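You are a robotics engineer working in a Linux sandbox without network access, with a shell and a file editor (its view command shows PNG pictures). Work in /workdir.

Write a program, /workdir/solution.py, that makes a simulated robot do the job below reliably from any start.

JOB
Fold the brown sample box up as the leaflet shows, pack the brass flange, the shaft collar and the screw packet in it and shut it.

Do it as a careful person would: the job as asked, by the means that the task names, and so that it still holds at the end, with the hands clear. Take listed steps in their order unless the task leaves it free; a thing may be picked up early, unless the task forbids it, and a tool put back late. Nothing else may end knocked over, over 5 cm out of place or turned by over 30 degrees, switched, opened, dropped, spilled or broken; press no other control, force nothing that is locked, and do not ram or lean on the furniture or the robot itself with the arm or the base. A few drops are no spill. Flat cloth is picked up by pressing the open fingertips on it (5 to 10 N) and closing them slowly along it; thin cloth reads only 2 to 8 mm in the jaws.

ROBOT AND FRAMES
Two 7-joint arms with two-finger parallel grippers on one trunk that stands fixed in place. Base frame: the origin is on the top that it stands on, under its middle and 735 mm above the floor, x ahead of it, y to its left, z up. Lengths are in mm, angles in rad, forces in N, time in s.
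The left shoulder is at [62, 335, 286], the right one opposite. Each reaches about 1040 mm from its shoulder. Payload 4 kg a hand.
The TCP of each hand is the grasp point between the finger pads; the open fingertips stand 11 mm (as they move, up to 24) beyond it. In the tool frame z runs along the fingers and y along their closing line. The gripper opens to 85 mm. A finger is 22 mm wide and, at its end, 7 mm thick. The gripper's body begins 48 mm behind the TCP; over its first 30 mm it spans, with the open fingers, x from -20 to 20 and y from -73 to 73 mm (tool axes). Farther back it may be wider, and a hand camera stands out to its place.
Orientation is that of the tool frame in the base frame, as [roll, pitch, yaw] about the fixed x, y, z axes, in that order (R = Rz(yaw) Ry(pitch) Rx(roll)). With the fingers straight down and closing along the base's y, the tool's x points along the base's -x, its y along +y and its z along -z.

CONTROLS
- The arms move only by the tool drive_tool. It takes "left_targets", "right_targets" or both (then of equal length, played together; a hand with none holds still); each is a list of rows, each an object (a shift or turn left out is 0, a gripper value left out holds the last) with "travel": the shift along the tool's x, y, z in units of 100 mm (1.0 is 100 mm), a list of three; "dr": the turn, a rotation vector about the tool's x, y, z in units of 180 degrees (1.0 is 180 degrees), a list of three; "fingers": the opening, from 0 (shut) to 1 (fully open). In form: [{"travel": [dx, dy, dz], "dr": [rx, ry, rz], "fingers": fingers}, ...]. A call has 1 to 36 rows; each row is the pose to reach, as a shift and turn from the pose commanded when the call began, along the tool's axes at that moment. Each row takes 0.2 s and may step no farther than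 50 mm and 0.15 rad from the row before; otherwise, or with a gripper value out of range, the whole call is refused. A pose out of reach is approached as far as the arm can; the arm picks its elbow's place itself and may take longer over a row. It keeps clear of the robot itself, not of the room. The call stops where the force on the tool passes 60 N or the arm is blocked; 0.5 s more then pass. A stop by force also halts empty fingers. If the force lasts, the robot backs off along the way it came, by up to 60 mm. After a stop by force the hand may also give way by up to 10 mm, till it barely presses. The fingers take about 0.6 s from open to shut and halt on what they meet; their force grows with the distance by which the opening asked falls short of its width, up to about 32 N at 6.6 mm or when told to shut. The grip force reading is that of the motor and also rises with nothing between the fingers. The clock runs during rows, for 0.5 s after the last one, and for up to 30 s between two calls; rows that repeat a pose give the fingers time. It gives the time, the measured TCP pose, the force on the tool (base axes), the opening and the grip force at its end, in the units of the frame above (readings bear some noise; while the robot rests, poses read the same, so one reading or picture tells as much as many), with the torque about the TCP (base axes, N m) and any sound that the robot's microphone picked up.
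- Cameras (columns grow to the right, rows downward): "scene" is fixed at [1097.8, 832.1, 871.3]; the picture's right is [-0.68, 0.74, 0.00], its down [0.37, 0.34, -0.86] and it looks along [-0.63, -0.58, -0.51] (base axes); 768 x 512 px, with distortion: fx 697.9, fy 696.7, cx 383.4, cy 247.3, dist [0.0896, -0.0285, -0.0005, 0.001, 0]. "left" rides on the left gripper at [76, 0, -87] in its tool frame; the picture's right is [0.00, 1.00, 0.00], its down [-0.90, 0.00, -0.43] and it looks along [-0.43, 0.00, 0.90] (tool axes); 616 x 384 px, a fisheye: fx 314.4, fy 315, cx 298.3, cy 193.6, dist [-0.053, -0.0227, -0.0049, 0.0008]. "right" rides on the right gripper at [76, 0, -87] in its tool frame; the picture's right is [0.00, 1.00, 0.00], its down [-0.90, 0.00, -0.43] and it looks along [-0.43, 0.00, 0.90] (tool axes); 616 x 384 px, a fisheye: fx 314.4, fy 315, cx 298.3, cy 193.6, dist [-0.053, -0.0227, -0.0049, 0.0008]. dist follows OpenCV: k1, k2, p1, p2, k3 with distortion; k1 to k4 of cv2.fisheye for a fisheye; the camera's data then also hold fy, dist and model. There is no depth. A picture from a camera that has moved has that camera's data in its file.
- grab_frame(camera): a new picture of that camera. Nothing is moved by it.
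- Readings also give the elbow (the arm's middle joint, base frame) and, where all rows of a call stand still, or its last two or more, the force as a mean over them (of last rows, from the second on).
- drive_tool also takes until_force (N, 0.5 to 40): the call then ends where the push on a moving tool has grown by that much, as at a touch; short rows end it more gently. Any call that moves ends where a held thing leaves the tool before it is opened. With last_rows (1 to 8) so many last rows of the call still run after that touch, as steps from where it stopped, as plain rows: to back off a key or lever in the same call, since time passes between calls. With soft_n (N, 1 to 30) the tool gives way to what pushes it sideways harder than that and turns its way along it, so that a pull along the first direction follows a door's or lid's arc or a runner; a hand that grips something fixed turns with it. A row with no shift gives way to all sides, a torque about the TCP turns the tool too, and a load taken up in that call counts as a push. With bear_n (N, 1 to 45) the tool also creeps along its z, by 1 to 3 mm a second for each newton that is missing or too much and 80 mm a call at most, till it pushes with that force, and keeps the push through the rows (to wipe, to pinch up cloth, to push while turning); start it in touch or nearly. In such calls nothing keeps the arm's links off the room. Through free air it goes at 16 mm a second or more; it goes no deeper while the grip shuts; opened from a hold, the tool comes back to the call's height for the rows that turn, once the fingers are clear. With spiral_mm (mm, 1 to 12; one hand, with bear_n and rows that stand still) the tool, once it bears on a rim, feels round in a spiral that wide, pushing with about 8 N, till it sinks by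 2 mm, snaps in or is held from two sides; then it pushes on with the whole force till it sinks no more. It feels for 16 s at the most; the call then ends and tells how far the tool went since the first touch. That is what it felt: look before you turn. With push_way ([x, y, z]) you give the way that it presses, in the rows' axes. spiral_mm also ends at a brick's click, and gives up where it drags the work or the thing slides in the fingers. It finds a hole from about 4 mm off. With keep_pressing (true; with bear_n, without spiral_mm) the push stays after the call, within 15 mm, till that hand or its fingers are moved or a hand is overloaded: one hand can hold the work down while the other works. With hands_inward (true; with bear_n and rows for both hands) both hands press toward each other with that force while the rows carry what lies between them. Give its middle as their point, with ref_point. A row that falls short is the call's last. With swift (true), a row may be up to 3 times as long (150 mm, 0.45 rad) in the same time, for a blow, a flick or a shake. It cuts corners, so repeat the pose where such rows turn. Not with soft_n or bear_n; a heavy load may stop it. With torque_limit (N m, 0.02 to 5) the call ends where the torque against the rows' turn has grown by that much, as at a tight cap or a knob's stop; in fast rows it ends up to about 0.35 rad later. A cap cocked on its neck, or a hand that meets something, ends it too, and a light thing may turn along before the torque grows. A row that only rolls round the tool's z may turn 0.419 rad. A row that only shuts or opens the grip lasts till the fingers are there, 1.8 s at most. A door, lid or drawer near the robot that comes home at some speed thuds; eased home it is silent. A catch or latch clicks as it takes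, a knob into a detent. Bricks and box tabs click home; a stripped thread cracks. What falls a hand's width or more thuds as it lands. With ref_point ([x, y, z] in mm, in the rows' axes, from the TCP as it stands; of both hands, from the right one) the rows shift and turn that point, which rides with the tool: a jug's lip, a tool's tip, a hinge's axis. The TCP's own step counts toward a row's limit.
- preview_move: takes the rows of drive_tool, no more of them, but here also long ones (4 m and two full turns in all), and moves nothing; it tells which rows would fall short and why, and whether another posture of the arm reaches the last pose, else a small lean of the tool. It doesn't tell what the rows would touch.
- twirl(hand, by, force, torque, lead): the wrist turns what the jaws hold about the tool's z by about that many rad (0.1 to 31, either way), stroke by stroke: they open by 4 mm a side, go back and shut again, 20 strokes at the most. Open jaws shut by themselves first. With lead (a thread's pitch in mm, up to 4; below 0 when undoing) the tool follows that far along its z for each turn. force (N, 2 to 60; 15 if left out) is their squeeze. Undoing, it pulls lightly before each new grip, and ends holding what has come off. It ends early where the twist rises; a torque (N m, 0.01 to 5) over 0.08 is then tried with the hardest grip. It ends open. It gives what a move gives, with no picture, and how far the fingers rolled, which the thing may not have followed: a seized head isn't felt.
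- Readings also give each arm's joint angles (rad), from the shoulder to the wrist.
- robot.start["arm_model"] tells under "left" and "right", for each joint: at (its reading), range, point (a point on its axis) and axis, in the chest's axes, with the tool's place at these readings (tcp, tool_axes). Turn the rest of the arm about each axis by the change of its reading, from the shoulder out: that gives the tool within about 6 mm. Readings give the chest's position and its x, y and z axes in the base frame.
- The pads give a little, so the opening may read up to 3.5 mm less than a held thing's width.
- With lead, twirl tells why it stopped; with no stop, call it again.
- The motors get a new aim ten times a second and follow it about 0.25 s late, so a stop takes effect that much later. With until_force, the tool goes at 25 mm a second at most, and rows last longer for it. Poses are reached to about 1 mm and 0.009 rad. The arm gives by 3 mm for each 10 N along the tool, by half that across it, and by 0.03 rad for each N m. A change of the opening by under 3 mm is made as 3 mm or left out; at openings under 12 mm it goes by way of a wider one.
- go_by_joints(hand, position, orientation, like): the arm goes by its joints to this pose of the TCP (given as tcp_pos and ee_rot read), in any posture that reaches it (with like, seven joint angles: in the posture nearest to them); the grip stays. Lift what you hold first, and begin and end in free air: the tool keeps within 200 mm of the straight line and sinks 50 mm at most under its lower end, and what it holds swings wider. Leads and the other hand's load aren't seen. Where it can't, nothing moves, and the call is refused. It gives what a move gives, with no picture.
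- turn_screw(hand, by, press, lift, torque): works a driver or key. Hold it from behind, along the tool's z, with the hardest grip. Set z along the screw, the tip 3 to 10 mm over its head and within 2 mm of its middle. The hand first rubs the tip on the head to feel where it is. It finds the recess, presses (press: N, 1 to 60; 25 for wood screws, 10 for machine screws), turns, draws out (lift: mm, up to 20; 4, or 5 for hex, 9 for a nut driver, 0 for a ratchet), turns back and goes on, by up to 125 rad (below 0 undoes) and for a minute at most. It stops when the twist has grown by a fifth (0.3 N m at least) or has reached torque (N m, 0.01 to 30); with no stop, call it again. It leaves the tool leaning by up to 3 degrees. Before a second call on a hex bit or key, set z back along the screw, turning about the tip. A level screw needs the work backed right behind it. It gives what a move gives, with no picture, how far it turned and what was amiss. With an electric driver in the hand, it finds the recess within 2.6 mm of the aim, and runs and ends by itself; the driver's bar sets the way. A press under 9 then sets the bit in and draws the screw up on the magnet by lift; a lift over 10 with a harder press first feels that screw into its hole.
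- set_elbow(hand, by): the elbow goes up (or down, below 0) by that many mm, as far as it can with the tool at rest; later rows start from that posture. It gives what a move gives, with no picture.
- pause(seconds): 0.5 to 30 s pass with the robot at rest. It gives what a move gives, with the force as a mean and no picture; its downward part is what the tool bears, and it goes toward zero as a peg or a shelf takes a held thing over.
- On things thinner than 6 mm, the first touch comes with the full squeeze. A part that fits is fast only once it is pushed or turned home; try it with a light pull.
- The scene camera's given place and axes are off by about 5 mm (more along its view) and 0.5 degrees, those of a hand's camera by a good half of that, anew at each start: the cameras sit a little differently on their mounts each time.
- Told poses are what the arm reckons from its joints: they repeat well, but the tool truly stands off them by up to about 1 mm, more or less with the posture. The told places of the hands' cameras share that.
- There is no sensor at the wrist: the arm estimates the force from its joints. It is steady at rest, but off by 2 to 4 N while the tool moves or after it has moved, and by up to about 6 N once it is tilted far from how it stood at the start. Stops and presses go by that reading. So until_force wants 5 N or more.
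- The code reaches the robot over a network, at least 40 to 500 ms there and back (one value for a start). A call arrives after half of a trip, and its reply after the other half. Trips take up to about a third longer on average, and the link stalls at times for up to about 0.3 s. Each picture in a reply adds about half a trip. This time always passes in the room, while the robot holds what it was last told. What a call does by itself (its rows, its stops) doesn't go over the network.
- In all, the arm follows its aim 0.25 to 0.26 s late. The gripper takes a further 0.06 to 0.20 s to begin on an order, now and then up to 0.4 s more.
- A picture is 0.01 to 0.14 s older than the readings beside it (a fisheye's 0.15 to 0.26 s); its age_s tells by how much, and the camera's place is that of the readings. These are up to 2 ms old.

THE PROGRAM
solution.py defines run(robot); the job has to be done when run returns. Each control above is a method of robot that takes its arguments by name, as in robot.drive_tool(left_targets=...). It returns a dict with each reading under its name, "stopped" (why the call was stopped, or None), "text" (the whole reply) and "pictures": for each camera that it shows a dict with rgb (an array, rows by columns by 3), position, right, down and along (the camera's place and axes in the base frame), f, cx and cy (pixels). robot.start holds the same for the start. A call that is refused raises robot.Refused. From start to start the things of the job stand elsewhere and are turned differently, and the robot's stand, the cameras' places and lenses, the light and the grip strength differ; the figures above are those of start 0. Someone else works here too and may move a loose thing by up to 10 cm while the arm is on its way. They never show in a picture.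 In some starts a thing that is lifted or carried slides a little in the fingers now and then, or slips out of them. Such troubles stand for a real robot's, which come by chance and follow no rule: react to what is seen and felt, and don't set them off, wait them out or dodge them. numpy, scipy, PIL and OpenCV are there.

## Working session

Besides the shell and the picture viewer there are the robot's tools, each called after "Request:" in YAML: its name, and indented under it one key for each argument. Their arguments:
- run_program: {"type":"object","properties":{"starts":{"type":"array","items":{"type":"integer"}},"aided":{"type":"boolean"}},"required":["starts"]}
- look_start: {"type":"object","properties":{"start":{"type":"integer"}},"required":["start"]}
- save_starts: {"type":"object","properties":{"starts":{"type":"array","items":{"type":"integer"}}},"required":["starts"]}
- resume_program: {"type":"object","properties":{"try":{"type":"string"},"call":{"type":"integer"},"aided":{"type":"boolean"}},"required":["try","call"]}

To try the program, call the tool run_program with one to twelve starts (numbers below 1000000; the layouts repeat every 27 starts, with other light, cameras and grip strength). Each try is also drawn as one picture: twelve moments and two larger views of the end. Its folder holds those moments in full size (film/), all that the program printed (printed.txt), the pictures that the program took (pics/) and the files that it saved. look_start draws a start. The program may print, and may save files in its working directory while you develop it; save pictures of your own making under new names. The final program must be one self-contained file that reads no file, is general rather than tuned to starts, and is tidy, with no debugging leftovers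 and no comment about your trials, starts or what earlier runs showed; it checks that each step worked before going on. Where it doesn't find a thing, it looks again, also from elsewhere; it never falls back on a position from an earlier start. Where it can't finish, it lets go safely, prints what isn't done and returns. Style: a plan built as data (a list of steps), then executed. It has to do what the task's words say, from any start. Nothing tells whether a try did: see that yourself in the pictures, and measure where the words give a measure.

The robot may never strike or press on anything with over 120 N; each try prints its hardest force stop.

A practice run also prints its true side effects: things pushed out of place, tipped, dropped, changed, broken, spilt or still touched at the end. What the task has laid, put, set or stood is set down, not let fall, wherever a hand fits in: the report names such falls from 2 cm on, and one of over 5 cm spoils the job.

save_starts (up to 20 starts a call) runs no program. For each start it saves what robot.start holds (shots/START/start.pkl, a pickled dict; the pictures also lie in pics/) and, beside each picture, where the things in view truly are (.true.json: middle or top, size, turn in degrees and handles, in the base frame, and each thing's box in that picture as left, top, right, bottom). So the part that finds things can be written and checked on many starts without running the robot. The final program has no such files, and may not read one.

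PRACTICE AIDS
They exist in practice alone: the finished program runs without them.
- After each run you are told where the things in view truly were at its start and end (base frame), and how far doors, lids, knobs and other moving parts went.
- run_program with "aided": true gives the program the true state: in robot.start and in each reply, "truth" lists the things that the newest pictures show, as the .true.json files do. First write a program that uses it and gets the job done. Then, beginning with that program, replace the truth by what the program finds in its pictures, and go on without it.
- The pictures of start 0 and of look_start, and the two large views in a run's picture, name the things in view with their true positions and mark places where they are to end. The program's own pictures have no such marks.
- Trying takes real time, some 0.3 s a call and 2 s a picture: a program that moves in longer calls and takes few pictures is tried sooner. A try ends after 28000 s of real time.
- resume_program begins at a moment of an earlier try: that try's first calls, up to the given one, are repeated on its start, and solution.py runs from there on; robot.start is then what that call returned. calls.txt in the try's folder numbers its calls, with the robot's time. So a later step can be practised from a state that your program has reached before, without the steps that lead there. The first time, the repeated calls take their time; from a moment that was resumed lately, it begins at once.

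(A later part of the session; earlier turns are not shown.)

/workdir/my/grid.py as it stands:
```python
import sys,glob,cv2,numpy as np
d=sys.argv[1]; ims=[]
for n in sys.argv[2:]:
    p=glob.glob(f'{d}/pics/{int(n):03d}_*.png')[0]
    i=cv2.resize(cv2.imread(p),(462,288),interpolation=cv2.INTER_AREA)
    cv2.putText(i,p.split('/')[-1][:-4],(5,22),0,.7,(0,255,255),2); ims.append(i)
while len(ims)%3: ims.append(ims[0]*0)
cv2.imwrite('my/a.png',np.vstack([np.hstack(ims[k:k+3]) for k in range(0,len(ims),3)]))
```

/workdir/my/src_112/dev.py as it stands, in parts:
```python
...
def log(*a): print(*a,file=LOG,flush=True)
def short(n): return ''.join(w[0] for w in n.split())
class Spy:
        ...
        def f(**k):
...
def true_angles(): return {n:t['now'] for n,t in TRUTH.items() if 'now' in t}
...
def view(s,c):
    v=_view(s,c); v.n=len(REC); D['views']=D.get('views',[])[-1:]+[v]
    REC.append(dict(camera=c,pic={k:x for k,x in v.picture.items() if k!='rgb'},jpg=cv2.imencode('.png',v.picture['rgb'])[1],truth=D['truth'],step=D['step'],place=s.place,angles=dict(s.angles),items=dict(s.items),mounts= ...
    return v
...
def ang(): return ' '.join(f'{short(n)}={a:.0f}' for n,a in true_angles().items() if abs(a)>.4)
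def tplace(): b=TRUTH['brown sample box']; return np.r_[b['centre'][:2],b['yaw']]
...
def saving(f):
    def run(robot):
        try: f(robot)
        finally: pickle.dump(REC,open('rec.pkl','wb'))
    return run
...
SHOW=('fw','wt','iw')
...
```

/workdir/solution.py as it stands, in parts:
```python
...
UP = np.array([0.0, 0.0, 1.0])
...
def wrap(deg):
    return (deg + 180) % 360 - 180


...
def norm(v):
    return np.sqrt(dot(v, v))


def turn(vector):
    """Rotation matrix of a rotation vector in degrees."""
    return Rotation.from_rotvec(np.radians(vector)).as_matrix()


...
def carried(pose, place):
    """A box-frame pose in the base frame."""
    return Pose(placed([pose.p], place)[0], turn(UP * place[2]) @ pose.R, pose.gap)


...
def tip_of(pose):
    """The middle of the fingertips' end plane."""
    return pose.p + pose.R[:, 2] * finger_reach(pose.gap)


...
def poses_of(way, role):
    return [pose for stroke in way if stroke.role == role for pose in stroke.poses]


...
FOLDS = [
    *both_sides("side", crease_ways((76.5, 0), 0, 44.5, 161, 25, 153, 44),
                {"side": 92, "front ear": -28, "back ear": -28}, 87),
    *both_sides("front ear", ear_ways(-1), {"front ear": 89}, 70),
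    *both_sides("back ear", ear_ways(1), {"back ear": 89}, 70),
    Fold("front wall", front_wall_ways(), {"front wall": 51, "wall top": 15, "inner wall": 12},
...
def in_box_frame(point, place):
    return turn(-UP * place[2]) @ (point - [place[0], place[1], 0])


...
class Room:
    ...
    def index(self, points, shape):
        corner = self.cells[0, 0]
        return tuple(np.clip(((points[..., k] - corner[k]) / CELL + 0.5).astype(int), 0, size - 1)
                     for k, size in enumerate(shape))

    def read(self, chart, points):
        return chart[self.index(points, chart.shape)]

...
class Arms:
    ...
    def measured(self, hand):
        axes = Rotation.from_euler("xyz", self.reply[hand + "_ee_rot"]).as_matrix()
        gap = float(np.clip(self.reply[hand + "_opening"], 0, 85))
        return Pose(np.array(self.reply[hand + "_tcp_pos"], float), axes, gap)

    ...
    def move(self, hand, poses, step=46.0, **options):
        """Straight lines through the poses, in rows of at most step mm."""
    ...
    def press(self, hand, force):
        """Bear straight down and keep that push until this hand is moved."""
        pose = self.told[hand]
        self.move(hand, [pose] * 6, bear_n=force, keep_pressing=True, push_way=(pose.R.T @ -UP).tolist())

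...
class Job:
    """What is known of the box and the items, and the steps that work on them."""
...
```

```bash
cd /workdir && python my/grid.py runs/113_start203 413 421 434 443 444 447 461 462 468; sed -n 181,210p src/h_job.py; cat my/dev.py 2>/dev/null || cat src/dev.py
```

```text
    def lay_out(self):
        """Choose the box's place for each fold.

        For packing, both hands should reach all slots with ease, and the raised lid should bar neither side.
        """
        efforts = [np.min([self.effort(grasp, within(item.slot, PLACES))
                           for grasp in grasps(item, 20, 1) if grasp.hand == hand], 0)
                   for item, hand in product(ITEMS.values(), HANDS)]
        self.planner = Planner(self.room, FOLDS, self.place, np.sum(efforts, 0) + 1500 * cos(PLACES[:, 2])**2)

    # moving the box

    def bring(self, k):
        """Slide the box to where fold k can be made; gives the best way and the working hand."""
        for attempt in range(10):
            self.clear_table(k)
            margins = self.planner.fold_margins(k, self.place[None])[..., 0]
            planned = self.planner.slides(k, self.place)
            slides, flat = planned or [self.planner.nudge(k, self.place)], not self.planner.before[k]
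            will_do = margins.max() > (8 if flat else 3) - attempt and (attempt or flat or not planned)
            if will_do or apart(slides[-1].places[-1], self.place) < 3:
                i, j = np.unravel_index(np.argmax(margins.clip(None, 14)), margins.shape)
                return self.planner.folds[k].ways[i], HANDS[j]
            if flat:
                self.shift_blank(slides[0].places[-1])
            else:
                for slide in slides:
                    self.slide(slide)
        raise Trouble("the box cannot be brought within reach")



# ---- dev hooks
import pickle, time
np.set_printoptions(precision=1, suppress=True, linewidth=200)
LOG=open('log.txt','w'); REC=[]; TRUTH={}; D={'step':'','calls':0,'t0':time.time()}
def log(*a): print(*a,file=LOG,flush=True)
def short(n): return ''.join(w[0] for w in n.split())
class Spy:
    def __init__(s,r): s._r=r; s.Refused=r.Refused; s.start=r.start
    def __getattr__(s,n):
        def f(**k):
            r=getattr(s._r,n)(**k); D['calls']+=1; D['t']=r.get('t',D.get('t'))
            if n=='grab_frame':
                D['truth']=r.get('truth') or []
                for t in D['truth']: TRUTH[t['name'].replace('brown sample box ','')]=t
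            else:
                if r['stopped']: log('   STOP',D['calls'],n,r['stopped'][:90])
                if 'short by' in r['text']: log('   SHORT',D['calls'],[l for l in r['text'].split('\n') if 'short by' in l][0][:160])
                if 'heard' in r['text']: log('   HEARD',D['calls'],[l for l in r['text'].split('\n') if 'heard' in l][0][:80])
                if n=='set_elbow': D['elbows']=D.get('elbows',0)+1
                if n=='go_by_joints': log('  ',n,k['hand'],np.round(r[k['hand']+'_joint angles'],2).tolist())
                for h in HANDS:
                    q=np.array(r[h+'_joint angles'])
                    if h+'_targets' in k:
                        if q[1]<0.03 or abs(q[6])>2.9 or abs(q[4])>2.6 or abs(q[2])>1.3: log('   JOINTS',D['calls'],h,q.round(2).tolist())
                        D['fmax']=max(D.get('fmax',0),norm(np.array(r[h+'_wrist_force'])))
            return r
        return f
def true_angles(): return {n:t['now'] for n,t in TRUTH.items() if 'now' in t}
_view=Job.view
def view(s,c):
    v=_view(s,c); v.n=len(REC); D['views']=D.get('views',[])[-1:]+[v]
    REC.append(dict(camera=c,pic={k:x for k,x in v.picture.items() if k!='rgb'},jpg=cv2.imencode('.png',v.picture['rgb'])[1],truth=D['truth'],step=D['step'],place=s.place,angles=dict(s.angles),items=dict(s.items),mounts={k:m.copy() for k,m in s.mounts.items()},balls=v.in_the_way,tints=dict(s.tints),call=D['calls']))
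    return v
Job.view=view
def err(s):
    b=TRUTH.get('brown sample box')
    return np.r_[s.place[:2]-b['centre'][:2],wrap(s.place[2]-b['yaw'])] if b else ''
_fit=fit_box
def fit_box(*a,**k):
    f=_fit(*a,**k); D['fits']=D.get('fits','')+f' {len(f.found)}/{len(f.missed)}/{f.spread:.2f}'; return f
def wrap_method(name,after):
    f=getattr(Job,name)
    def g(s,*a):
        r=f(s,*a); after(s,r,*a); return r
    g.__name__=name; setattr(Job,name,g)
def fits(): return D.pop('fits','')
wrap_method('locate',lambda s,r,v,*sh: log('  loc',D['calls'],f'v{len(REC)-1}',s.place,'err',err(s),f'moved {r:.1f}',fits()))
wrap_method('find',lambda s,r,n,v=(): log('  find',D['calls'],f'v{len(REC)-1}',n[6:],r,'err',r[:2]-TRUTH[n]['centre'][:2] if n in TRUTH else '',wrap(2*(r[2]-TRUTH[n]['yaw']+90))/2 if 'pack' in n and n in TRUTH else ''))
wrap_method('calibrate',lambda s,r: log('  cal',s.place,'err',err(s),fits(),s.mounts['left'].round(2).tolist(),s.mounts['right'].round(2).tolist()))
wrap_method('survey',lambda s,r: log('  survey',s.place,'err',err(s),fits()))
wrap_method('bring',lambda s,r,k: log('  way',D['calls'],[w is r[0] for w in s.planner.folds[k].ways].index(True),r[1],'margin %.0f'%s.planner.fold_margins(k,s.place[None]).max()))
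_fold=Job.fold
def fold(s,k):
    try: _fold(s,k)
    finally: log('  true',{short(n):int(a) for n,a in true_angles().items() if abs(a)>2},'\n  mine',{short(n):int(a) for n,a in s.angles.items()},'fmax %.0f'%D.pop('fmax',0))
Job.fold=fold
_grip=Arms.grip
def grip(s,h,g):
    r=_grip(s,h,g)
    if g==0: log('  grip',D['calls'],h,r,s.reply[h+'_gripper_force'],tip_of(s.measured(h)),s.reply[h+'_wrist_force'])
    return r
Arms.grip=grip
def before(name,text):
    f=getattr(Job,name)
    def g(s,*a): log('  '+name,D['calls'],text(s,*a)); return f(s,*a)
    setattr(Job,name,g)
before('transfer',lambda s,n,g,a,b,fl=0:f'{n[6:]} {g.hand} lean {g.lean} w {g.width} {a} -> {b}')
_gone=Job.box_is_gone
def gone(s,*hs):
    r=_gone(s,*hs); e=[find_edges(v,s.place,s.angles,6) for v in D['views'][-len(hs):]]
    if r or len(hs)>1: log('  gone' if r else '  there',D['calls'],f'v{len(REC)-1}',[(len(x.panel),len(x.missed)) for x in e],err(s),[tip_of(s.arms.told[h]) for h in HANDS if len(s.arms.load[h])])
    return r
Job.box_is_gone=gone
before('slide',lambda s,sl:f'{sl.hand} {sl.grip.p[0]:.0f} n={len(sl.places)} -> {sl.places[-1]}')
before('drag',lambda s,w:f'{w}'); before('shove',lambda s,w:f'{w:.0f}')
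_drive=Arms.drive
def drive(s,h,rows,o):
    n=_drive(s,h,rows,o); m=s.measured(h); d=m.p-rows[-1].p; a=norm(Rotation.from_matrix(m.R.T@rows[-1].R).as_rotvec(degrees=True))
    if tip_of(m)[2]>80 and (norm(d)>1 or a>.7): log('  mine sync',D['calls'],h,d,'%.1f'%a)
    return n
Arms.drive=drive
_perform=Job.perform
def perform(s,hands,st):
    A=s.arms; de=[norm(A.reply[h+'_elbow']-(wrist_of(A.measured(h))-FOREARM*forearm_of(h,wrist_of(A.measured(h)))[0])) for h in HANDS]
    if len(st)==1 and max(de)>45: log('  elbows',np.round(de))
    return _perform(s,hands,st)
Job.perform=perform
STATES={}
def staged(i,what,f):
    def g(job,*a):
        D['step']=what; log(f"{what} [call {D['calls']} t={D.get('t',0):.0f} real={time.time()-D['t0']:.0f}]")
        STATES[D['calls']]=pickle.dumps((i,{k:v for k,v in job.__dict__.items() if k not in('room','arms','planner','overviews')},{h:tuple(p) for h,p in job.arms.told.items()},D.get('plan'),TRUTH))
        pickle.dump(STATES,open('states.pkl','wb'))
        if what==STOP_AT: raise SystemExit
        try: r=getattr(job,f.__name__)(*a)
        except Trouble as e: log('  TROUBLE',D['calls'],str(e)[:90]); raise
        if f.__name__=='lay_out':
            p=job.planner; pickle.dump((job.room.table.astype('f4'),job.room.tall.astype('f4'),job.room.field.astype('f2'),[f.name for f in p.folds],p.onward),open('plan.pkl','wb'))
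        return r
    return g
STOP_AT=None
PLAN=[(w,staged(i,w,f),*a) for i,(w,f,*a) in enumerate(PLAN)]
_run=run
def run(robot):
    try: _run(Spy(robot))
    except SystemExit: pass
    finally: pickle.dump(REC,open('rec.pkl','wb'))
def resume0(robot,run,v,call):
    r=pickle.load(open(f'/workdir/runs/{run}/rec.pkl','rb'))[v]; j=Job(Spy(robot)); j.place,j.angles,j.items=r['place'],r['angles'],r['items']; j.mounts.update(r['mounts']); j.note_things(); D['calls']=call; return j
def resume(robot,run,call,replan=False):
    i,state,told,plan,truth=pickle.loads(pickle.load(open(f'/workdir/runs/{run}/states.pkl','rb'))[call]); TRUTH.update(truth)
    j=Job(Spy(robot)); j.__dict__.update(state); j.arms.told={h:Pose(*p) for h,p in told.items()}; D['calls']=call; D['plan']=plan or run; j.note_things()
    j.room.table,j.room.tall,field,names,onward=pickle.load(open(f"/workdir/runs/{D['plan']}/plan.pkl",'rb')); j.room.field=field.astype('f4')
    p=j.planner=Planner.__new__(Planner); p.room,p.costs,p.onward=j.room,{},onward
    folds=[next(f for f in FOLDS if f.name==n) for n in names[:8]]+FOLDS[8:]; p.work_back(folds,(),0)
    if replan:
        class P2(Planner):
            def __init__(s,room,f,place,cost): p.work_back(folds,range(max(2,min(i-4,PACKING)),LID),p.work_back(folds,[LID],np.zeros(len(PLACES)))+cost)
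        old=Planner; globals()['Planner']=P2; j.lay_out(); globals()['Planner']=old; j.planner=p
    return j,i
def go_on(run_name,call,stop=None,replan=False):
    def run(robot):
        global Job,PLAN,STOP_AT
        j,i=resume(robot,run_name,call,replan); Job=lambda r:j; PLAN=PLAN[i:]; STOP_AT=stop
        try: _run(None)
        except SystemExit: pass
        finally: pickle.dump(REC,open('rec.pkl','wb'))
    return run
def ang(): return ' '.join(f'{short(n)}={a:.0f}' for n,a in true_angles().items() if abs(a)>.4)
def tplace(): b=TRUTH['brown sample box']; return np.r_[b['centre'][:2],b['yaw']]
def watch(j,k,fine=(),upto=None,pick=None):
    ways=FOLDS[k].ways; m=way_margins(j.room,ways,j.place[None])[...,0]; i,w=pick or np.unravel_index(np.argmax(m.clip(None,14)),m.shape)
    way=ways[i]; A=j.arms; hands={'work':HANDS[w],'hold':HANDS[1-w]}; j.hover(hands,way); log(FOLDS[k].name,len(ways),i,w,'%.0f'%m.max())
    play(j,hands,way[:upto],fine); return hands
def play(j,hands,way,fine=()):
    A=j.arms; old={}
    for n,st in enumerate(way):
        h=hands[st.role]; P=[carried(p,j.place) for p in st.poses]
        for part in ([[p] for p in P] if n in fine else [P]):
            try: A.move(h,part,st.step)
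            except Trouble as e: log('TROUBLE',str(e)[:60])
            F=turn(-UP*j.place[2])@A.reply[h+'_wrist_force']; o=A.reply[h+'_opening']; t=in_box_frame(tip_of(A.measured(h)),j.place)
            if not st.press:
                j.view(hands['work']); now={short(a):round(b) for a,b in true_angles().items()}; now['|']=str(tplace().astype(int))
                log(f"#{D['calls']} s{n}{st.role[0]} v{len(REC)-1}",t.round().astype(int),'F',F.round().astype(int),f'o{o:.0f}',' '.join(f'{a}={b}' for a,b in now.items() if old.get(a,0)!=b)); old=now
        if st.press: A.press(h,st.press); j.view(h) if n else 0; log('  pressed',in_box_frame(tip_of(A.measured(h)),j.place),A.reply[h+'_wrist_force'],ang() if n else '')
        if st.dwell: A.wait(st.dwell)
def saving(f):
    def run(robot):
        try: f(robot)
        finally: pickle.dump(REC,open('rec.pkl','wb'))
    return run
TRIES=6

def quick(j,hands,way,off=(0,0),see=()):
    A=j.arms; place=within((*off,0),j.place)
    for n,st in enumerate(way):
        h=hands[st.role]
        try: A.move(h,[carried(p,place) for p in st.poses],st.step)
        except Trouble as e: log('TROUBLE',str(e)[:60])
        if st.press: A.press(h,st.press)
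        F=turn(-UP*j.place[2])@A.reply[h+'_wrist_force']; o=A.reply[h+'_opening']; t=in_box_frame(tip_of(A.measured(h)),place)
        if n in see: j.view(hands['work'])
        log(f"s{n}{st.role[0]}",t.round().astype(int),'F',F.round().astype(int),f'o{o:.0f}',' '.join(w for w in ang().split() if w[:2] in SHOW) if n in see else '')
        if st.dwell: A.wait(st.dwell)
SHOW=('fw','wt','iw')

KEYS=('bw','l','lf','llw','rlw')
def tr(): return ' '.join(f"{short(n)}={t['now']:.0f}" for n,t in TRUTH.items() if 'now' in t and short(n) in KEYS and t in D['truth'])+' box '+str(np.array(TRUTH['brown sample box']['centre']))
def steps(j,hands,way,every={},cam='work'):
    A=j.arms
    for n,st in enumerate(way):
        h=hands[st.role]; P=[carried(p,j.place) for p in st.poses]; e=every.get(n,99)
        for part in [P[i:i+e] for i in range(0,len(P),e)]:
            try: A.move(h,part,st.step)
            except Trouble as x: log('TROUBLE',str(x)[:60])
            F=turn(-UP*j.place[2])@A.reply[h+'_wrist_force']; t=in_box_frame(tip_of(A.measured(h)),j.place)
            if n in every: j.view(hands[cam]); log(f"#{D['calls']} s{n}{st.role[0]} v{len(REC)-1}",t.round().astype(int),'F',F.round().astype(int),tr())
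        if st.press: A.press(h,st.press)
        if st.dwell: A.wait(st.dwell)
```

View /workdir/my/a.png

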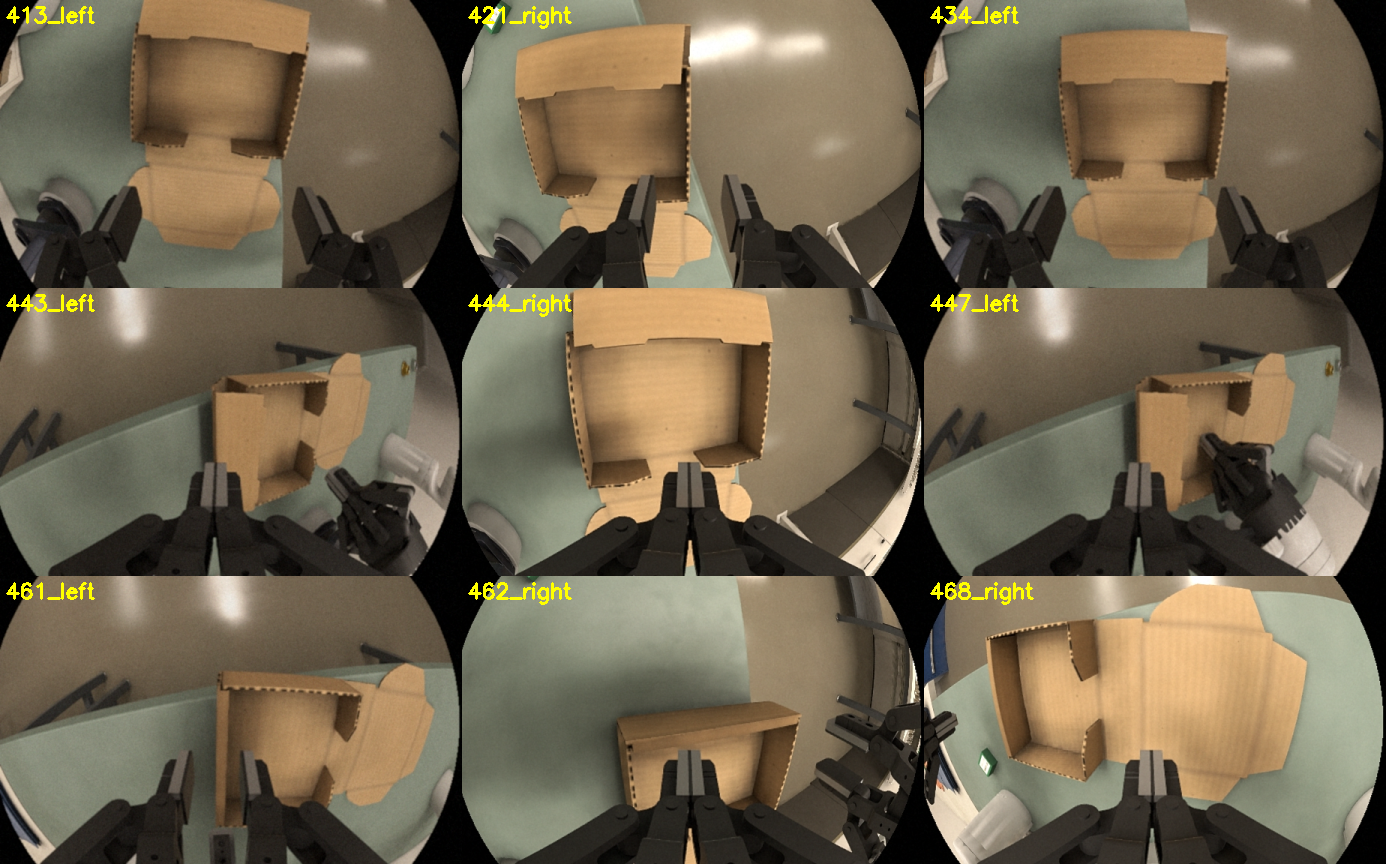

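```bash
cd /workdir && cat my/mk.sh; ls src; cat runs/095_start138/printed.txt | cut -c1-200 | head; for r in 104 105 106 107 108 109 110 111 112; do for d in runs/${r}_start*; do [ -f $d/log.txt ] && awk -v d=$d '/^fold the inner wall/{f=1;split($0,a,"call ");c0=a[2]+0} /^fold the (back|left lid|right lid|lid)/{f=0} f&&/HEARD/{h=h" "$2-c0} f&&/ way /{w=$3" "$4} f&&/loc /{l=$4" "$5" "$6" "$7; e=$0; sub(/.*err/,"",e); sub(/moved.*/,"",e); if(!h) e0=e} f&&/fmax/{fm=$NF} END{print d,w,l,e0,"|",h,"fmax",fm}' $d/log.txt; done; done 2>/dev/null | cut -c6-
```

```text
cd /workdir/src; cat [a-i]_*.py $1 > ../solution.py
a_head.py
b_arm.py
c_box.py
d_folds.py
dev.py
e_see.py
f_room.py
g_plan.py
h_job.py
i_run.py
s1.py
x1.py
x2.py
x3.py
x4.py
x5.py
x6.py
Trying to fold the inner wall: the left hand was stopped: stopped in row 4 (right hand): the force on the tool passed its limit at 60 N (the readings are from after the stop); the commanded pose is no
The box is folded, packed and shut.
104_start162    |  fmax 
105_start162    |  fmax 
106_start162    |  fmax 
107_start162    |  fmax 
108_start162    |  fmax 
109_start162    |  fmax 
110_start181 3 left [238.7 -22.5 170.5] err    |  23 fmax 43
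110_start182 3 left [279.2 99.4 168.8] err    |  24 fmax 43
110_start183 3 left [270.5 29. 171.9] err    |  18 fmax 44
110_start184 3 left [278.2 100.7 167.9] err    |  18 fmax 43
110_start185 3 left [277.3 101.4 169.3] err    |  21 fmax 43
110_start186 3 left [276.6 100.1 168.3] err    |  19 fmax 42
111_start187 3 left [219.9 -20.7 169.8] err    |  22 fmax 42
111_start188 3 left [279.1 99.2 169.3] err    |  22 fmax 43
111_start189 3 left [220.8 -18.7 169.4] err    |  21 fmax 42
111_start191 0 left [241.7 101.3 31. ]    |  17 fmax 43
111_start193 1 right [259.2 63. 19.3] err    |  20 fmax 42
111_start196 3 left [217.3 -21.9 169.1] err    |  18 fmax 41
112_start195 1 right [261.4 41.3 18.8] err    |  21 fmax 42
112_start198 1 right [241. 62.1 18.9] err    |  22 fmax 43
112_start199 1 right [217.4 23.3 11.4] err    |  19 fmax 44
112_start201 3 left [280.1 100.4 168.3] err    |  18 fmax 42
112_start202 3 left [261. -60.5 161.1] err    |  19 fmax 41
112_start204 0 left [181.4 100.5 50.7] err    |  21 fmax 43
112_start205 3 left [220.5 -19.7 170. ]    |  22 fmax 41
112_start207 3 left [278.3 99.7 169. ]    |  21 fmax 44
```

```bash
cd /workdir && cp solution.py my/solution_113.py && cat > src/x7.py <<'E'

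def diag(robot):
    j=Job(Spy(robot)); A=j.arms
    j.view('left'); tp=tplace(); log('true',tp,ang())
    k=[f.name for f in FOLDS].index('inner wall'); ways=FOLDS[k].ways
    hands={'work':'left','hold':'right'}
    best=None
    for i,w in enumerate(ways):
        P=poses_of(w,'work')[0]; m=A.measured('left')
        Rz=m.R@P.R.T; yaw=np.degrees(np.arctan2(Rz[1,0],Rz[0,0]))
        for y0 in (0,90,-90,180):
            pl=np.r_[0,0,yaw+y0]; c=carried(P,pl)
            if norm(c.R-m.R)<.05:
                pl[:2]=(m.p-c.p)[:2]; h=carried(w[0].poses[-1],pl); e=norm(h.R-A.measured('right').R)+norm((h.p-A.measured('right').p)[:2])/50
                if best is None or e<best[0]: best=(e,i,pl.copy())
    e,i,pl=best; log('way',i,'e',e,'est',pl,'err in box',in_box_frame(np.r_[pl[:2],0],tp),wrap(pl[2]-tp[2]))
    j.place=pl; way=ways[i]; A.told['left']=carried(poses_of(way,'work')[0],pl)
    for n,st in enumerate(way[1:],1):
        if st.seeks_slots and A.clicks>=2: continue
        h=hands[st.role]
        try: A.move(h,[carried(p,pl) for p in st.poses],st.step)
        except Trouble as x: log('TROUBLE',str(x)[:60])
        if st.press: A.press(h,st.press)
        r=A.reply; j.view('left')
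        F=lambda h:(turn(-UP*pl[2])@r[h+'_wrist_force']).round().astype(int)
        T=lambda h:in_box_frame(tip_of(A.measured(h)),tplace()).round(1)
        log(f's{n}{st.role[0]}','L',T('left'),F('left'),'o%.1f g%.0f'%(r['left_opening'],r['left_gripper_force']),'R',T('right'),F('right'),' '.join(f"{short(a)}={b:.1f}" for a,b in true_angles().items() if short(a) in SHOW),np.array(TRUTH['brown sample box']['centre']).round(1),A.clicks)
run=saving(diag)
E
cd src && cat [a-i]_*.py dev.py x7.py > ../solution.py; cd ..; python -c "import ast;ast.parse(open('solution.py').read())"; grep -n "def carried" -A6 src/*.py | head -12;  grep -n "def in_box_frame" -A4 src/*.py | head; rm -f log.txt
```

```text
src/a_head.py:81:def carried(pose, place):
src/a_head.py-82-    """A box-frame pose in the base frame."""
src/a_head.py-83-    return Pose(placed([pose.p], place)[0], turn(UP * place[2]) @ pose.R, pose.gap)
src/a_head.py-84-
src/a_head.py-85-
src/a_head.py-86-def aim(camera, toward=0.0, lean=0.0):
src/a_head.py-87-    """Tool axes with the fingers down, the camera to one side and the wrist leaning to another."""
src/e_see.py:119:def in_box_frame(point, place):
src/e_see.py-120-    return turn(-UP * place[2]) @ (point - [place[0], place[1], 0])
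src/e_see.py-121-
src/e_see.py-122-
src/e_see.py-123-def silhouette(frames, eye, size):
```

Request:
resume_program:
  try: "113_start203"
  call: 251
  aided: true

```text
start 203: the program crashed; ended at 552 s after 1 calls; force stops 1, the hardest at 60 N; side effects: sample box is still touched; picture: runs/114_start203/film.png
truly, at the start (base frame, mm): brown sample box middle [211.0, 14.0, 2.0], turned 83.0 degrees; brass flange middle [303.0, -251.0, 9.0], turned 180.0 degrees; brown sample box inside top [209.0, 14.0, 3.0], turned 83.0 degrees; shaft collar middle [155.0, -135.0, 9.0], turned -57.0 degrees; screw packet middle [175.0, 335.0, 9.0], turned 123.0 degrees; brown sample box right front ear middle [308.0, 102.0, 2.0], turned to -0.0 degrees (shut 90.0, open 0.0); brown sample box inner wall middle [345.0, -2.0, 2.0], turned to -0.0 degrees (shut 90.0, open 0.0); brown sample box wall top middle [320.0, 1.0, 2.0], turned to -0.0 degrees (shut 90.0, open 0.0); brown sample box front wall middle [294.0, 4.0, 2.0], turned to -0.0 degrees (shut 90.0, open 0.0); brown sample box right side middle [222.0, 113.0, 2.0], turned to -0.0 degrees (shut 90.0, open 0.0); brown sample box left front ear middle [285.0, -94.0, 2.0], turned to -0.0 degrees (shut 90.0, open 0.0); brown sample box right back ear middle [139.0, 122.0, 2.0], turned to 0.0 degrees (shut 90.0, open 0.0); brown sample box left side middle [199.0, -84.0, 2.0], turned to -0.0 degrees (shut 90.0, open 0.0); brown sample box back wall middle [127.0, 24.0, 2.0], turned to -0.0 degrees (shut 90.0, open 0.0)
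truly, at the end (base frame, mm): brown sample box middle [283.0, 108.0, 1.0], turned 171.0 degrees; brass flange middle [290.0, -381.0, 9.0], turned -165.0 degrees; brown sample box inside top [283.0, 106.0, 3.0], turned 171.0 degrees; shaft collar middle [290.0, -479.0, 9.0], turned -57.0 degrees; screw packet middle [175.0, 335.0, 9.0], turned 123.0 degrees; brown sample box right back ear middle [225.0, 57.0, 23.0], turned to 86.7 degrees (shut 90.0, open 0.0); brown sample box right side middle [208.0, 119.0, 24.0], turned to 91.9 degrees (shut 90.0, open 0.0); brown sample box back wall middle [271.0, 25.0, 1.0], turned to 0.3 degrees (shut 90.0, open 0.0); brown sample box left back ear middle [324.0, 42.0, 23.0], turned to 86.7 degrees (shut 90.0, open 0.0); brown sample box right front ear middle [245.0, 173.0, 23.0], turned to 88.5 degrees (shut 90.0, open 0.0); brown sample box inner wall middle [293.0, 175.0, 51.0], turned to 72.2 degrees (shut 90.0, open 0.0); brown sample box left side middle [358.0, 97.0, 24.0], turned to 91.8 degrees (shut 90.0, open 0.0); brown sample box front wall middle [295.0, 183.0, 20.0], turned to 52.4 degrees (shut 90.0, open 0.0); brown sample box left front ear middle [339.0, 159.0, 23.0], turned to 88.5 degrees (shut 90.0, open 0.0); brown sample box wall top middle [297.0, 196.0, 41.0], turned to 37.1 degrees (shut 90.0, open 0.0); brown sample box lid middle [259.0, -53.0, 2.0], turned to 0.0 degrees (shut 90.0, open 0.0)
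truly, parts that move: brown sample box right front ear turns from 90 (shut) to 0 (open) degrees: -0 at the start, -58.5 to 167.7 on the way, 88.5 at the end; brown sample box inner wall turns from 90 (shut) to 0 (open) degrees: -0 at the start, -0 to 137 on the way, 72.2 at the end; brown sample box wall top turns from 90 (shut) to 0 (open) degrees: -0 at the start, -1 to 70.9 on the way, 37.1 at the end; brown sample box front wall turns from 90 (shut) to 0 (open) degrees: -0 at the start, -0 to 90.8 on the way, 52.4 at the end; brown sample box right side turns from 90 (shut) to 0 (open) degrees: -0 at the start, -0 to 154.4 on the way, 91.9 at the end; brown sample box left front ear turns from 90 (shut) to 0 (open) degrees: -0 at the start, -55.1 to 166.7 on the way, 88.5 at the end; brown sample box right back ear turns from 90 (shut) to 0 (open) degrees: 0 at the start, -58.4 to 166.1 on the way, 86.7 at the end; brown sample box left side turns from 90 (shut) to 0 (open) degrees: -0 at the start, -0 to 153.4 on the way, 91.8 at the end
Traceback (most recent call last):
  File "solution.py", line 2135, in run
    try: f(robot)
         ~^^^^^^^
  File "solution.py", line 2178, in diag
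    if norm(c.R-m.R)<.05:
       ^^^^^^^^^^^^^^^^^
ValueError: The truth value of an array with more than one element is ambiguous. Use a.any() or a.all()
```

```bash
cd /workdir && sed -i 's/norm(c.R-m.R)/np.linalg.norm(c.R-m.R)/; s/e=norm(h.R-/e=np.linalg.norm(h.R-/' src/x7.py && cd src && cat [a-i]_*.py dev.py x7.py > ../solution.py
```

```text
(no output)
```

Request:
resume_program:
  try: "113_start203"
  call: 251
  aided: true

```text
start 203: the program ran to its end; ended at 676 s after 58 calls; force stops 0; side effects: none; picture: runs/115_start203/film.png
truly, at the start (base frame, mm): brown sample box middle [211.0, 14.0, 2.0], turned 83.0 degrees; brass flange middle [303.0, -251.0, 9.0], turned 180.0 degrees; brown sample box inside top [209.0, 14.0, 3.0], turned 83.0 degrees; shaft collar middle [155.0, -135.0, 9.0], turned -57.0 degrees; screw packet middle [175.0, 335.0, 9.0], turned 123.0 degrees; brown sample box right front ear middle [308.0, 102.0, 2.0], turned to -0.0 degrees (shut 90.0, open 0.0); brown sample box inner wall middle [345.0, -2.0, 2.0], turned to -0.0 degrees (shut 90.0, open 0.0); brown sample box wall top middle [320.0, 1.0, 2.0], turned to -0.0 degrees (shut 90.0, open 0.0); brown sample box front wall middle [294.0, 4.0, 2.0], turned to -0.0 degrees (shut 90.0, open 0.0); brown sample box right side middle [222.0, 113.0, 2.0], turned to -0.0 degrees (shut 90.0, open 0.0); brown sample box left front ear middle [285.0, -94.0, 2.0], turned to -0.0 degrees (shut 90.0, open 0.0); brown sample box right back ear middle [139.0, 122.0, 2.0], turned to 0.0 degrees (shut 90.0, open 0.0); brown sample box left side middle [199.0, -84.0, 2.0], turned to -0.0 degrees (shut 90.0, open 0.0); brown sample box back wall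 middle [127.0, 24.0, 2.0], turned to -0.0 degrees (shut 90.0, open 0.0)
truly, at the end (base frame, mm): brown sample box middle [286.0, 134.0, 2.0], turned 173.0 degrees; brass flange middle [290.0, -381.0, 9.0], turned -165.0 degrees; brown sample box inside top [286.0, 132.0, 3.0], turned 173.0 degrees; shaft collar middle [290.0, -479.0, 9.0], turned -57.0 degrees; screw packet middle [175.0, 335.0, 9.0], turned 123.0 degrees; brown sample box inner wall middle [295.0, 201.0, 50.0], turned to 72.3 degrees (shut 90.0, open 0.0); brown sample box right front ear middle [247.0, 198.0, 23.0], turned to 88.5 degrees (shut 90.0, open 0.0); brown sample box right side middle [211.0, 143.0, 24.0], turned to 91.7 degrees (shut 90.0, open 0.0); brown sample box left front ear middle [341.0, 187.0, 23.0], turned to 88.5 degrees (shut 90.0, open 0.0); brown sample box wall top middle [297.0, 222.0, 41.0], turned to 39.8 degrees (shut 90.0, open 0.0); brown sample box left side middle [362.0, 125.0, 24.0], turned to 91.6 degrees (shut 90.0, open 0.0); brown sample box front wall middle [296.0, 209.0, 20.0], turned to 52.5 degrees (shut 90.0, open 0.0); brown sample box right back ear middle [229.0, 81.0, 23.0], turned to 86.5 degrees (shut 90.0, open 0.0); brown sample box left back ear middle [329.0, 68.0, 23.0], turned to 86.5 degrees (shut 90.0, open 0.0); brown sample box back wall middle [276.0, 50.0, 2.0], turned to 0.0 degrees (shut 90.0, open 0.0); brown sample box right lid wing middle [178.0, -20.0, 2.0], turned to 0.8 degrees (shut 90.0, open 0.0)
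truly, parts that move: brown sample box right front ear turns from 90 (shut) to 0 (open) degrees: -0 at the start, -0 to 113.7 on the way, 88.5 at the end; brown sample box inner wall turns from 90 (shut) to 0 (open) degrees: -0 at the start, -0 to 96.8 on the way, 72.3 at the end; brown sample box wall top turns from 90 (shut) to 0 (open) degrees: -0 at the start, -0 to 72 on the way, 39.8 at the end; brown sample box front wall turns from 90 (shut) to 0 (open) degrees: -0 at the start, -0 to 90.6 on the way, 52.5 at the end; brown sample box right side turns from 90 (shut) to 0 (open) degrees: -0 at the start, -0 to 92.1 on the way, 91.7 at the end; brown sample box left front ear turns from 90 (shut) to 0 (open) degrees: -0 at the start, -0 to 118 on the way, 88.5 at the end; brown sample box right back ear turns from 90 (shut) to 0 (open) degrees: 0 at the start, 0 to 86.7 on the way, 86.5 at the end; brown sample box left side turns from 90 (shut) to 0 (open) degrees: -0 at the start, -0 to 92.2 on the way, 91.6 at the end
```

```bash
cd /workdir && cat runs/115_start203/log.txt | cut -c1-220
```

```text
true [283. 108. 171.] rbe=87 rs=92 lbe=87 rfe=88 iw=72 ls=92 fw=52 lfe=88 wt=37
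way 3 e 0.09524946601120593 est [281.5 107.8 171.4] err in box [1.5 0.4 0. ] 0.40563307303764873
s1w L [-46.9 -46.8  64.8] [ 0 -2  0] o0.0 g27 R [11.2 23.   2.9] [ 3  6 30] iw=72.2 fw=52.4 wt=37.1 [283. 108.   1.] 0
s2w L [-47.6 -68.6  55.2] [2 0 2] o48.4 g0 R [11.2 22.8  2.9] [ 3  6 30] iw=72.2 fw=45.0 wt=37.1 [283. 108.   1.] 0
s3w L [-49.3 -50.4  51.9] [ 0 -7 21] o33.5 g0 R [12.  23.2  2.9] [ 3  6 29] iw=53.7 fw=80.6 wt=59.0 [284. 108.   1.] 0
s4w L [-48.  -46.9  39.3] [ 0 -3  7] o32.5 g1 R [12.  23.1  2.9] [ 3  7 30] iw=66.7 fw=90.6 wt=49.9 [284. 108.   1.] 0
s5w L [-47.8 -46.6  17.7] [ 0  2 16] o35.6 g13 R [12.  23.   2.9] [ 3  6 30] iw=83.8 fw=87.4 wt=72.0 [284. 108.   1.] 0
s6w L [-48.7 -50.2  18.5] [ 0 10  6] o35.6 g13 R [11.3 22.6  3. ] [ 2  3 29] iw=90.6 fw=87.6 wt=67.9 [284. 110.   1.] 0
s7w L [-47.8 -49.6  18.7] [ 0 10  7] o35.6 g13 R [12.1 23.4  3. ] [ 1  3 28] iw=92.1 fw=87.6 wt=66.4 [285. 111.   1.] 0
  mine sync 16 right [  0.8  -2.1 -14.1] 0.6
s8h L [-48.  -51.1  18.7] [1 2 8] o35.6 g12 R [14.7 33.3 84.5] [2 1 1] iw=94.6 fw=87.9 wt=65.8 [285. 113.   3.] 0
   SHORT 18 right hand out of reach, approached as far as the arm can: row 3 (row 3: the arm would meet the other arm; short by 29.0 mm and 0.035 rad)
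  mine sync 18 right [  8.2 -26.9  35.3] 2.0
s9h L [-48.1 -50.2  18.6] [1 2 8] o35.6 g12 R [ 39.3 -26.   52.1] [1 0 1] iw=94.7 fw=87.9 wt=65.8 [285. 114.   2.] 0
s10w L [-48.2 -50.2  15.1] [2 2 9] o35.1 g9 R [ 39.1 -26.4  37.3] [1 1 1] iw=96.8 fw=88.7 wt=71.0 [285. 114.   2.] 0
   STOP 23 drive_tool stopped in row 1 (left hand): the held thing left the tool; the commanded pose is now the 
s11w L [-48.6 -40.3  13.6] [ 3  2 11] o35.1 g9 R [ 40.4 -12.4  37.3] [1 0 1] iw=96.5 fw=87.7 wt=61.7 [289. 129.  12.] 0
s12w L [-48.9 -34.6  14.3] [ 1 -1 10] o35.1 g9 R [ 40.6 -13.4  37.3] [1 0 1] iw=91.9 fw=86.4 wt=58.3 [289. 128.   2.] 0
s13w L [-49.2 -33.9  14.2] [ 2 -2 11] o35.1 g8 R [ 40.5 -12.4  37.3] [1 0 1] iw=92.4 fw=86.4 wt=57.5 [289. 129.   2.] 0
s14w L [-49.3 -33.9  14.2] [ 1 -2 11] o35.1 g8 R [ 40.5 -12.4  37.3] [1 0 1] iw=92.3 fw=86.4 wt=57.6 [289. 129.   2.] 0
s15w L [-49.5 -34.   14.4] [ 0 -1 10] o35.1 g8 R [ 40.5 -12.4  37.3] [1 0 1] iw=93.1 fw=86.4 wt=56.6 [289. 129.   2.] 0
s16w L [-49.5 -34.1  14.4] [ 0 -1 10] o35.1 g8 R [ 40.5 -12.4  37.3] [1 0 1] iw=93.1 fw=86.4 wt=56.6 [289. 129.   2.] 0
s17w L [-49.9 -35.   14.4] [ 1 -2 12] o35.1 g8 R [ 39.8 -11.8  37.3] [1 0 1] iw=93.2 fw=86.6 wt=56.2 [288. 129.   2.] 0
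s18w L [-49.7 -35.   14.4] [ 1 -2 12] o35.1 g8 R [ 39.8 -11.8  37.3] [1 0 1] iw=93.2 fw=86.4 wt=56.3 [288. 129.   2.] 0
s19w L [-49.4 -34.5  14.3] [ 1  0 13] o35.1 g8 R [ 39.6 -10.9  37.3] [1 0 1] iw=93.6 fw=86.4 wt=56.0 [288. 130.   2.] 0
s20w L [-49.5 -34.6  14.3] [ 1  0 13] o35.1 g8 R [ 39.6 -10.9  37.3] [1 0 1] iw=93.5 fw=86.4 wt=56.1 [288. 130.   2.] 0
s21w L [-49.3 -34.3  14.3] [ 1 -1 11] o35.1 g8 R [ 39.6 -10.9  37.3] [1 0 1] iw=93.0 fw=86.5 wt=55.3 [288. 130.   2.] 0
s22w L [-49.2 -34.4  14.3] [ 1 -1 11] o35.1 g8 R [ 39.6 -10.9  37.3] [1 0 1] iw=93.0 fw=86.3 wt=55.6 [288. 130.   2.] 0
s23w L [-49.5 -34.6  14.4] [ 1  0 10] o35.1 g9 R [ 39.6 -10.9  37.3] [1 0 1] iw=93.1 fw=86.1 wt=55.4 [288. 130.   2.] 0
s24w L [-49.6 -34.5  14.4] [ 1  0 10] o35.1 g9 R [ 39.5 -10.9  37.3] [1 0 1] iw=93.1 fw=86.1 wt=55.5 [288. 130.   2.] 0
s25w L [-49.5 -34.4  14.4] [ 1 -1 13] o35.1 g9 R [ 39.5 -10.9  37.3] [1 0 1] iw=92.9 fw=86.2 wt=55.2 [288. 130.   2.] 0
   STOP 54 drive_tool stopped in row 6 (left hand): the held thing left the tool; the commanded pose is now the 
  mine sync 54 left [-0.  -0.3 -1.2] 0.3
s26w L [-50.5 -30.5 101.1] [ 0 -1  0] o35.1 g8 R [37.1 -7.1 37.3] [1 1 1] iw=72.3 fw=52.5 wt=39.8 [286. 134.   2.] 0
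  mine sync 57 right [ -0.1   0.3 -14.7] 0.2
s27h L [-50.5 -30.6 101. ] [ 0 -1  0] o35.1 g8 R [ 47.9 -33.   85.2] [1 1 0] iw=72.3 fw=52.5 wt=39.8 [286. 134.   2.] 0
```

Request:
resume_program:
  try: "113_start203"
  call: 217
  aided: true

```text
start 203: the program ran to its end; ended at 544 s after 56 calls; force stops 1, the hardest at 60 N; side effects: none; picture: runs/116_start203/film.png
truly, at the start (base frame, mm): brown sample box middle [211.0, 14.0, 2.0], turned 83.0 degrees; brass flange middle [303.0, -251.0, 9.0], turned 180.0 degrees; brown sample box inside top [209.0, 14.0, 3.0], turned 83.0 degrees; shaft collar middle [155.0, -135.0, 9.0], turned -57.0 degrees; screw packet middle [175.0, 335.0, 9.0], turned 123.0 degrees; brown sample box right front ear middle [308.0, 102.0, 2.0], turned to -0.0 degrees (shut 90.0, open 0.0); brown sample box inner wall middle [345.0, -2.0, 2.0], turned to -0.0 degrees (shut 90.0, open 0.0); brown sample box wall top middle [320.0, 1.0, 2.0], turned to -0.0 degrees (shut 90.0, open 0.0); brown sample box front wall middle [294.0, 4.0, 2.0], turned to -0.0 degrees (shut 90.0, open 0.0); brown sample box right side middle [222.0, 113.0, 2.0], turned to -0.0 degrees (shut 90.0, open 0.0); brown sample box left front ear middle [285.0, -94.0, 2.0], turned to -0.0 degrees (shut 90.0, open 0.0); brown sample box right back ear middle [139.0, 122.0, 2.0], turned to 0.0 degrees (shut 90.0, open 0.0); brown sample box left side middle [199.0, -84.0, 2.0], turned to -0.0 degrees (shut 90.0, open 0.0); brown sample box back wall middle [127.0, 24.0, 2.0], turned to -0.0 degrees (shut 90.0, open 0.0)
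truly, at the end (base frame, mm): brown sample box middle [282.0, 105.0, 2.0], turned 170.0 degrees; brass flange middle [290.0, -381.0, 9.0], turned -165.0 degrees; brown sample box inside top [282.0, 104.0, 3.0], turned 170.0 degrees; shaft collar middle [290.0, -479.0, 9.0], turned -57.0 degrees; screw packet middle [175.0, 335.0, 9.0], turned 123.0 degrees; brown sample box inner wall middle [293.0, 172.0, 50.0], turned to 73.3 degrees (shut 90.0, open 0.0); brown sample box right front ear middle [245.0, 171.0, 23.0], turned to 88.5 degrees (shut 90.0, open 0.0); brown sample box left front ear middle [338.0, 155.0, 23.0], turned to 88.5 degrees (shut 90.0, open 0.0); brown sample box wall top middle [297.0, 193.0, 41.0], turned to 38.1 degrees (shut 90.0, open 0.0); brown sample box right side middle [207.0, 118.0, 24.0], turned to 91.8 degrees (shut 90.0, open 0.0); brown sample box left side middle [357.0, 93.0, 24.0], turned to 91.8 degrees (shut 90.0, open 0.0); brown sample box front wall middle [295.0, 180.0, 20.0], turned to 52.5 degrees (shut 90.0, open 0.0); brown sample box left back ear middle [321.0, 38.0, 23.0], turned to 86.6 degrees (shut 90.0, open 0.0); brown sample box right back ear middle [222.0, 55.0, 23.0], turned to 86.7 degrees (shut 90.0, open 0.0); brown sample box back wall middle [268.0, 22.0, 2.0], turned to -0.0 degrees (shut 90.0, open 0.0); brown sample box right lid wing middle [167.0, -43.0, 2.0], turned to 0.8 degrees (shut 90.0, open 0.0)
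truly, parts that move: brown sample box right front ear turns from 90 (shut) to 0 (open) degrees: -0 at the start, -58.5 to 167.7 on the way, 88.5 at the end; brown sample box inner wall turns from 90 (shut) to 0 (open) degrees: -0 at the start, -0 to 136.2 on the way, 73.3 at the end; brown sample box wall top turns from 90 (shut) to 0 (open) degrees: -0 at the start, -1 to 71 on the way, 38.1 at the end; brown sample box front wall turns from 90 (shut) to 0 (open) degrees: -0 at the start, -0 to 90.8 on the way, 52.5 at the end; brown sample box right side turns from 90 (shut) to 0 (open) degrees: -0 at the start, -0 to 154.4 on the way, 91.8 at the end; brown sample box left front ear turns from 90 (shut) to 0 (open) degrees: -0 at the start, -55.1 to 166.7 on the way, 88.5 at the end; brown sample box right back ear turns from 90 (shut) to 0 (open) degrees: 0 at the start, -58.4 to 166.1 on the way, 86.7 at the end; brown sample box left side turns from 90 (shut) to 0 (open) degrees: -0 at the start, -0 to 153.4 on the way, 91.8 at the end
```

```bash
cd /workdir && cat runs/116_start203/log.txt | cut -c1-200 | head -30
```

```text
true [281. 102. 170.] rbe=87 rs=92 lbe=87 rfe=88 ls=92 fw=52 iw=23 lfe=88 wt=3
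way 3 e 0.04381810846571233 est [281.5 101.5 170.1] err in box [-0.6  0.4  0. ] 0.08783014423678992
s1w L [-50.1 -48.1  64.4] [ 1 -3  2] o0.0 g27 R [11.6 24.9  3. ] [ 3  6 30] fw=90.6 iw=42.0 wt=10.2 [281. 102.   1.] 0
s2w L [-49.9 -68.7  54.7] [0 1 5] o48.9 g1 R [11.6 24.8  3. ] [ 3  6 30] fw=89.2 iw=49.9 wt=9.4 [281. 102.   1.] 0
s3w L [-50.5 -47.3  45.1] [ 2 -4  6] o32.8 g0 R [11.6 24.7  3. ] [ 3  6 30] fw=90.6 iw=74.7 wt=19.4 [281. 102.   1.] 0
s4w L [-50.2 -47.4  37.3] [ 0 -4  4] o30.4 g2 R [11.6 24.7  3. ] [ 3  5 29] fw=90.6 iw=98.6 wt=17.8 [281. 102.   1.] 0
s5w L [-50.1 -49.3  10.5] [-1 -2  4] o26.8 g3 R [11.3 24.4  2.9] [ 3  5 29] fw=90.1 iw=136.2 wt=14.9 [281. 102.   1.] 0
s6w L [-50.2 -55.3  10.1] [ 2 -2 -7] o14.3 g24 R [11.2 24.4  3.1] [ 3  4 29] fw=90.8 iw=129.1 wt=42.1 [281. 105.   2.] 0
s7w L [-49.4 -58.2  10.6] [ 0 -4 -8] o9.1 g33 R [11.5 24.3  3.4] [ 3  4 29] fw=90.7 iw=122.3 wt=56.9 [282. 104.   2.] 0
  mine sync 16 right [  0.5  -1.1 -14.4] 0.8
s8h L [-49.7 -58.6  12.4] [1 1 0] o9.1 g33 R [12.4 27.4 84.2] [1 0 0] fw=90.6 iw=121.1 wt=58.2 [282. 102.   5.] 0
s9h L [-50.3 -58.6  10.1] [-2 -3 -7] o9.1 g34 R [ 47.2 -59.3  50.8] [ 2 10 42] fw=90.5 iw=119.1 wt=60.3 [282. 103.   4.] 0
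s10w L [-49.1 -58.1  10.4] [ 0 -3  4] o14.3 g3 R [ 46.6 -61.1  49.9] [ 2  7 41] fw=89.4 iw=103.9 wt=71.0 [282. 103.   4.] 0
   STOP 23 drive_tool stopped in row 6 (right hand): the force on the tool passed its limit at 60 N (the reading
TROUBLE the left hand was stopped: stopped in row 6 (right hand): th
s11w L [-49.8 -54.2   8.9] [1 0 2] o17.7 g1 R [ 46.7 -58.8  51.3] [2 2 4] fw=88.9 iw=103.3 wt=64.8 [282. 107.   2.] 0
s12w L [-49.6 -58.8   8.9] [ 0 -3  1] o9.6 g34 R [ 47.  -58.8  51.2] [0 2 5] fw=90.4 iw=116.2 wt=63.6 [280. 105.   2.] 0
s13w L [-49.6 -57.5   9.5] [ 0 -2  1] o12.0 g3 R [ 46.9 -59.6  51.5] [1 2 6] fw=90.1 iw=114.7 wt=62.2 [280. 105.   2.] 0
s14w L [-49.4 -58.4   9.3] [ 0 -5  0] o9.6 g33 R [ 47.  -59.3  51.5] [1 2 6] fw=90.4 iw=117.1 wt=62.5 [280. 105.   2.] 0
s15w L [-50.1 -56.2   9.5] [ 1 -2  0] o14.0 g2 R [ 46.8 -60.6  51.6] [1 2 6] fw=89.7 iw=111.6 wt=61.8 [281. 105.   2.] 0
s16w L [-50.1 -58.4   9.5] [ 1 -4  0] o9.6 g31 R [ 46.9 -59.4  51.5] [2 2 6] fw=90.4 iw=117.1 wt=62.6 [280. 105.   2.] 0
s17w L [-50.  -56.4   9.7] [0 0 1] o14.0 g2 R [ 46.8 -60.5  51.6] [2 2 6] fw=89.7 iw=111.4 wt=62.0 [281. 105.   2.] 0
s18w L [-50.  -58.6   9.6] [ 1 -4 -1] o9.6 g30 R [ 46.8 -59.4  51.5] [1 2 6] fw=90.4 iw=117.0 wt=62.7 [280. 105.   2.] 0
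s19w L [-50.1 -57.8   9.6] [1 0 3] o12.0 g2 R [ 46.8 -59.9  51.6] [1 2 4] fw=90.1 iw=114.6 wt=62.2 [280. 105.   2.] 0
s20w L [-49.9 -58.4   9.5] [-1 -4  1] o9.6 g24 R [ 46.9 -59.4  51.5] [1 2 4] fw=90.4 iw=117.1 wt=62.6 [280. 105.   2.] 0
s21w L [-49.9 -56.2   9.7] [ 1 -2  1] o14.0 g2 R [ 46.7 -60.9  51.5] [1 1 5] fw=89.7 iw=111.1 wt=62.0 [281. 105.   2.] 0
s22w L [-49.9 -58.2   9.5] [ 0 -4  0] o9.6 g34 R [ 47.  -59.4  51.6] [1 2 5] fw=90.4 iw=117.0 wt=62.7 [280. 105.   2.] 0
s23w L [-51.1 -56.3   9.4] [1 1 2] o13.5 g0 R [ 45.6 -61.   51.6] [1 2 5] fw=89.7 iw=111.7 wt=62.2 [280. 105.   2.] 0
s24w L [-51.  -57.7   9.3] [ 1 -4  1] o9.6 g34 R [ 46.  -60.3  51.6] [2 3 4] fw=90.4 iw=116.8 wt=62.9 [280. 105.   2.] 0
s25w L [-49.6 -56.4   9.5] [2 0 1] o14.0 g2 R [ 46.9 -60.8  51.7] [2 1 5] fw=89.7 iw=110.9 wt=62.4 [281. 105.   2.] 0
```

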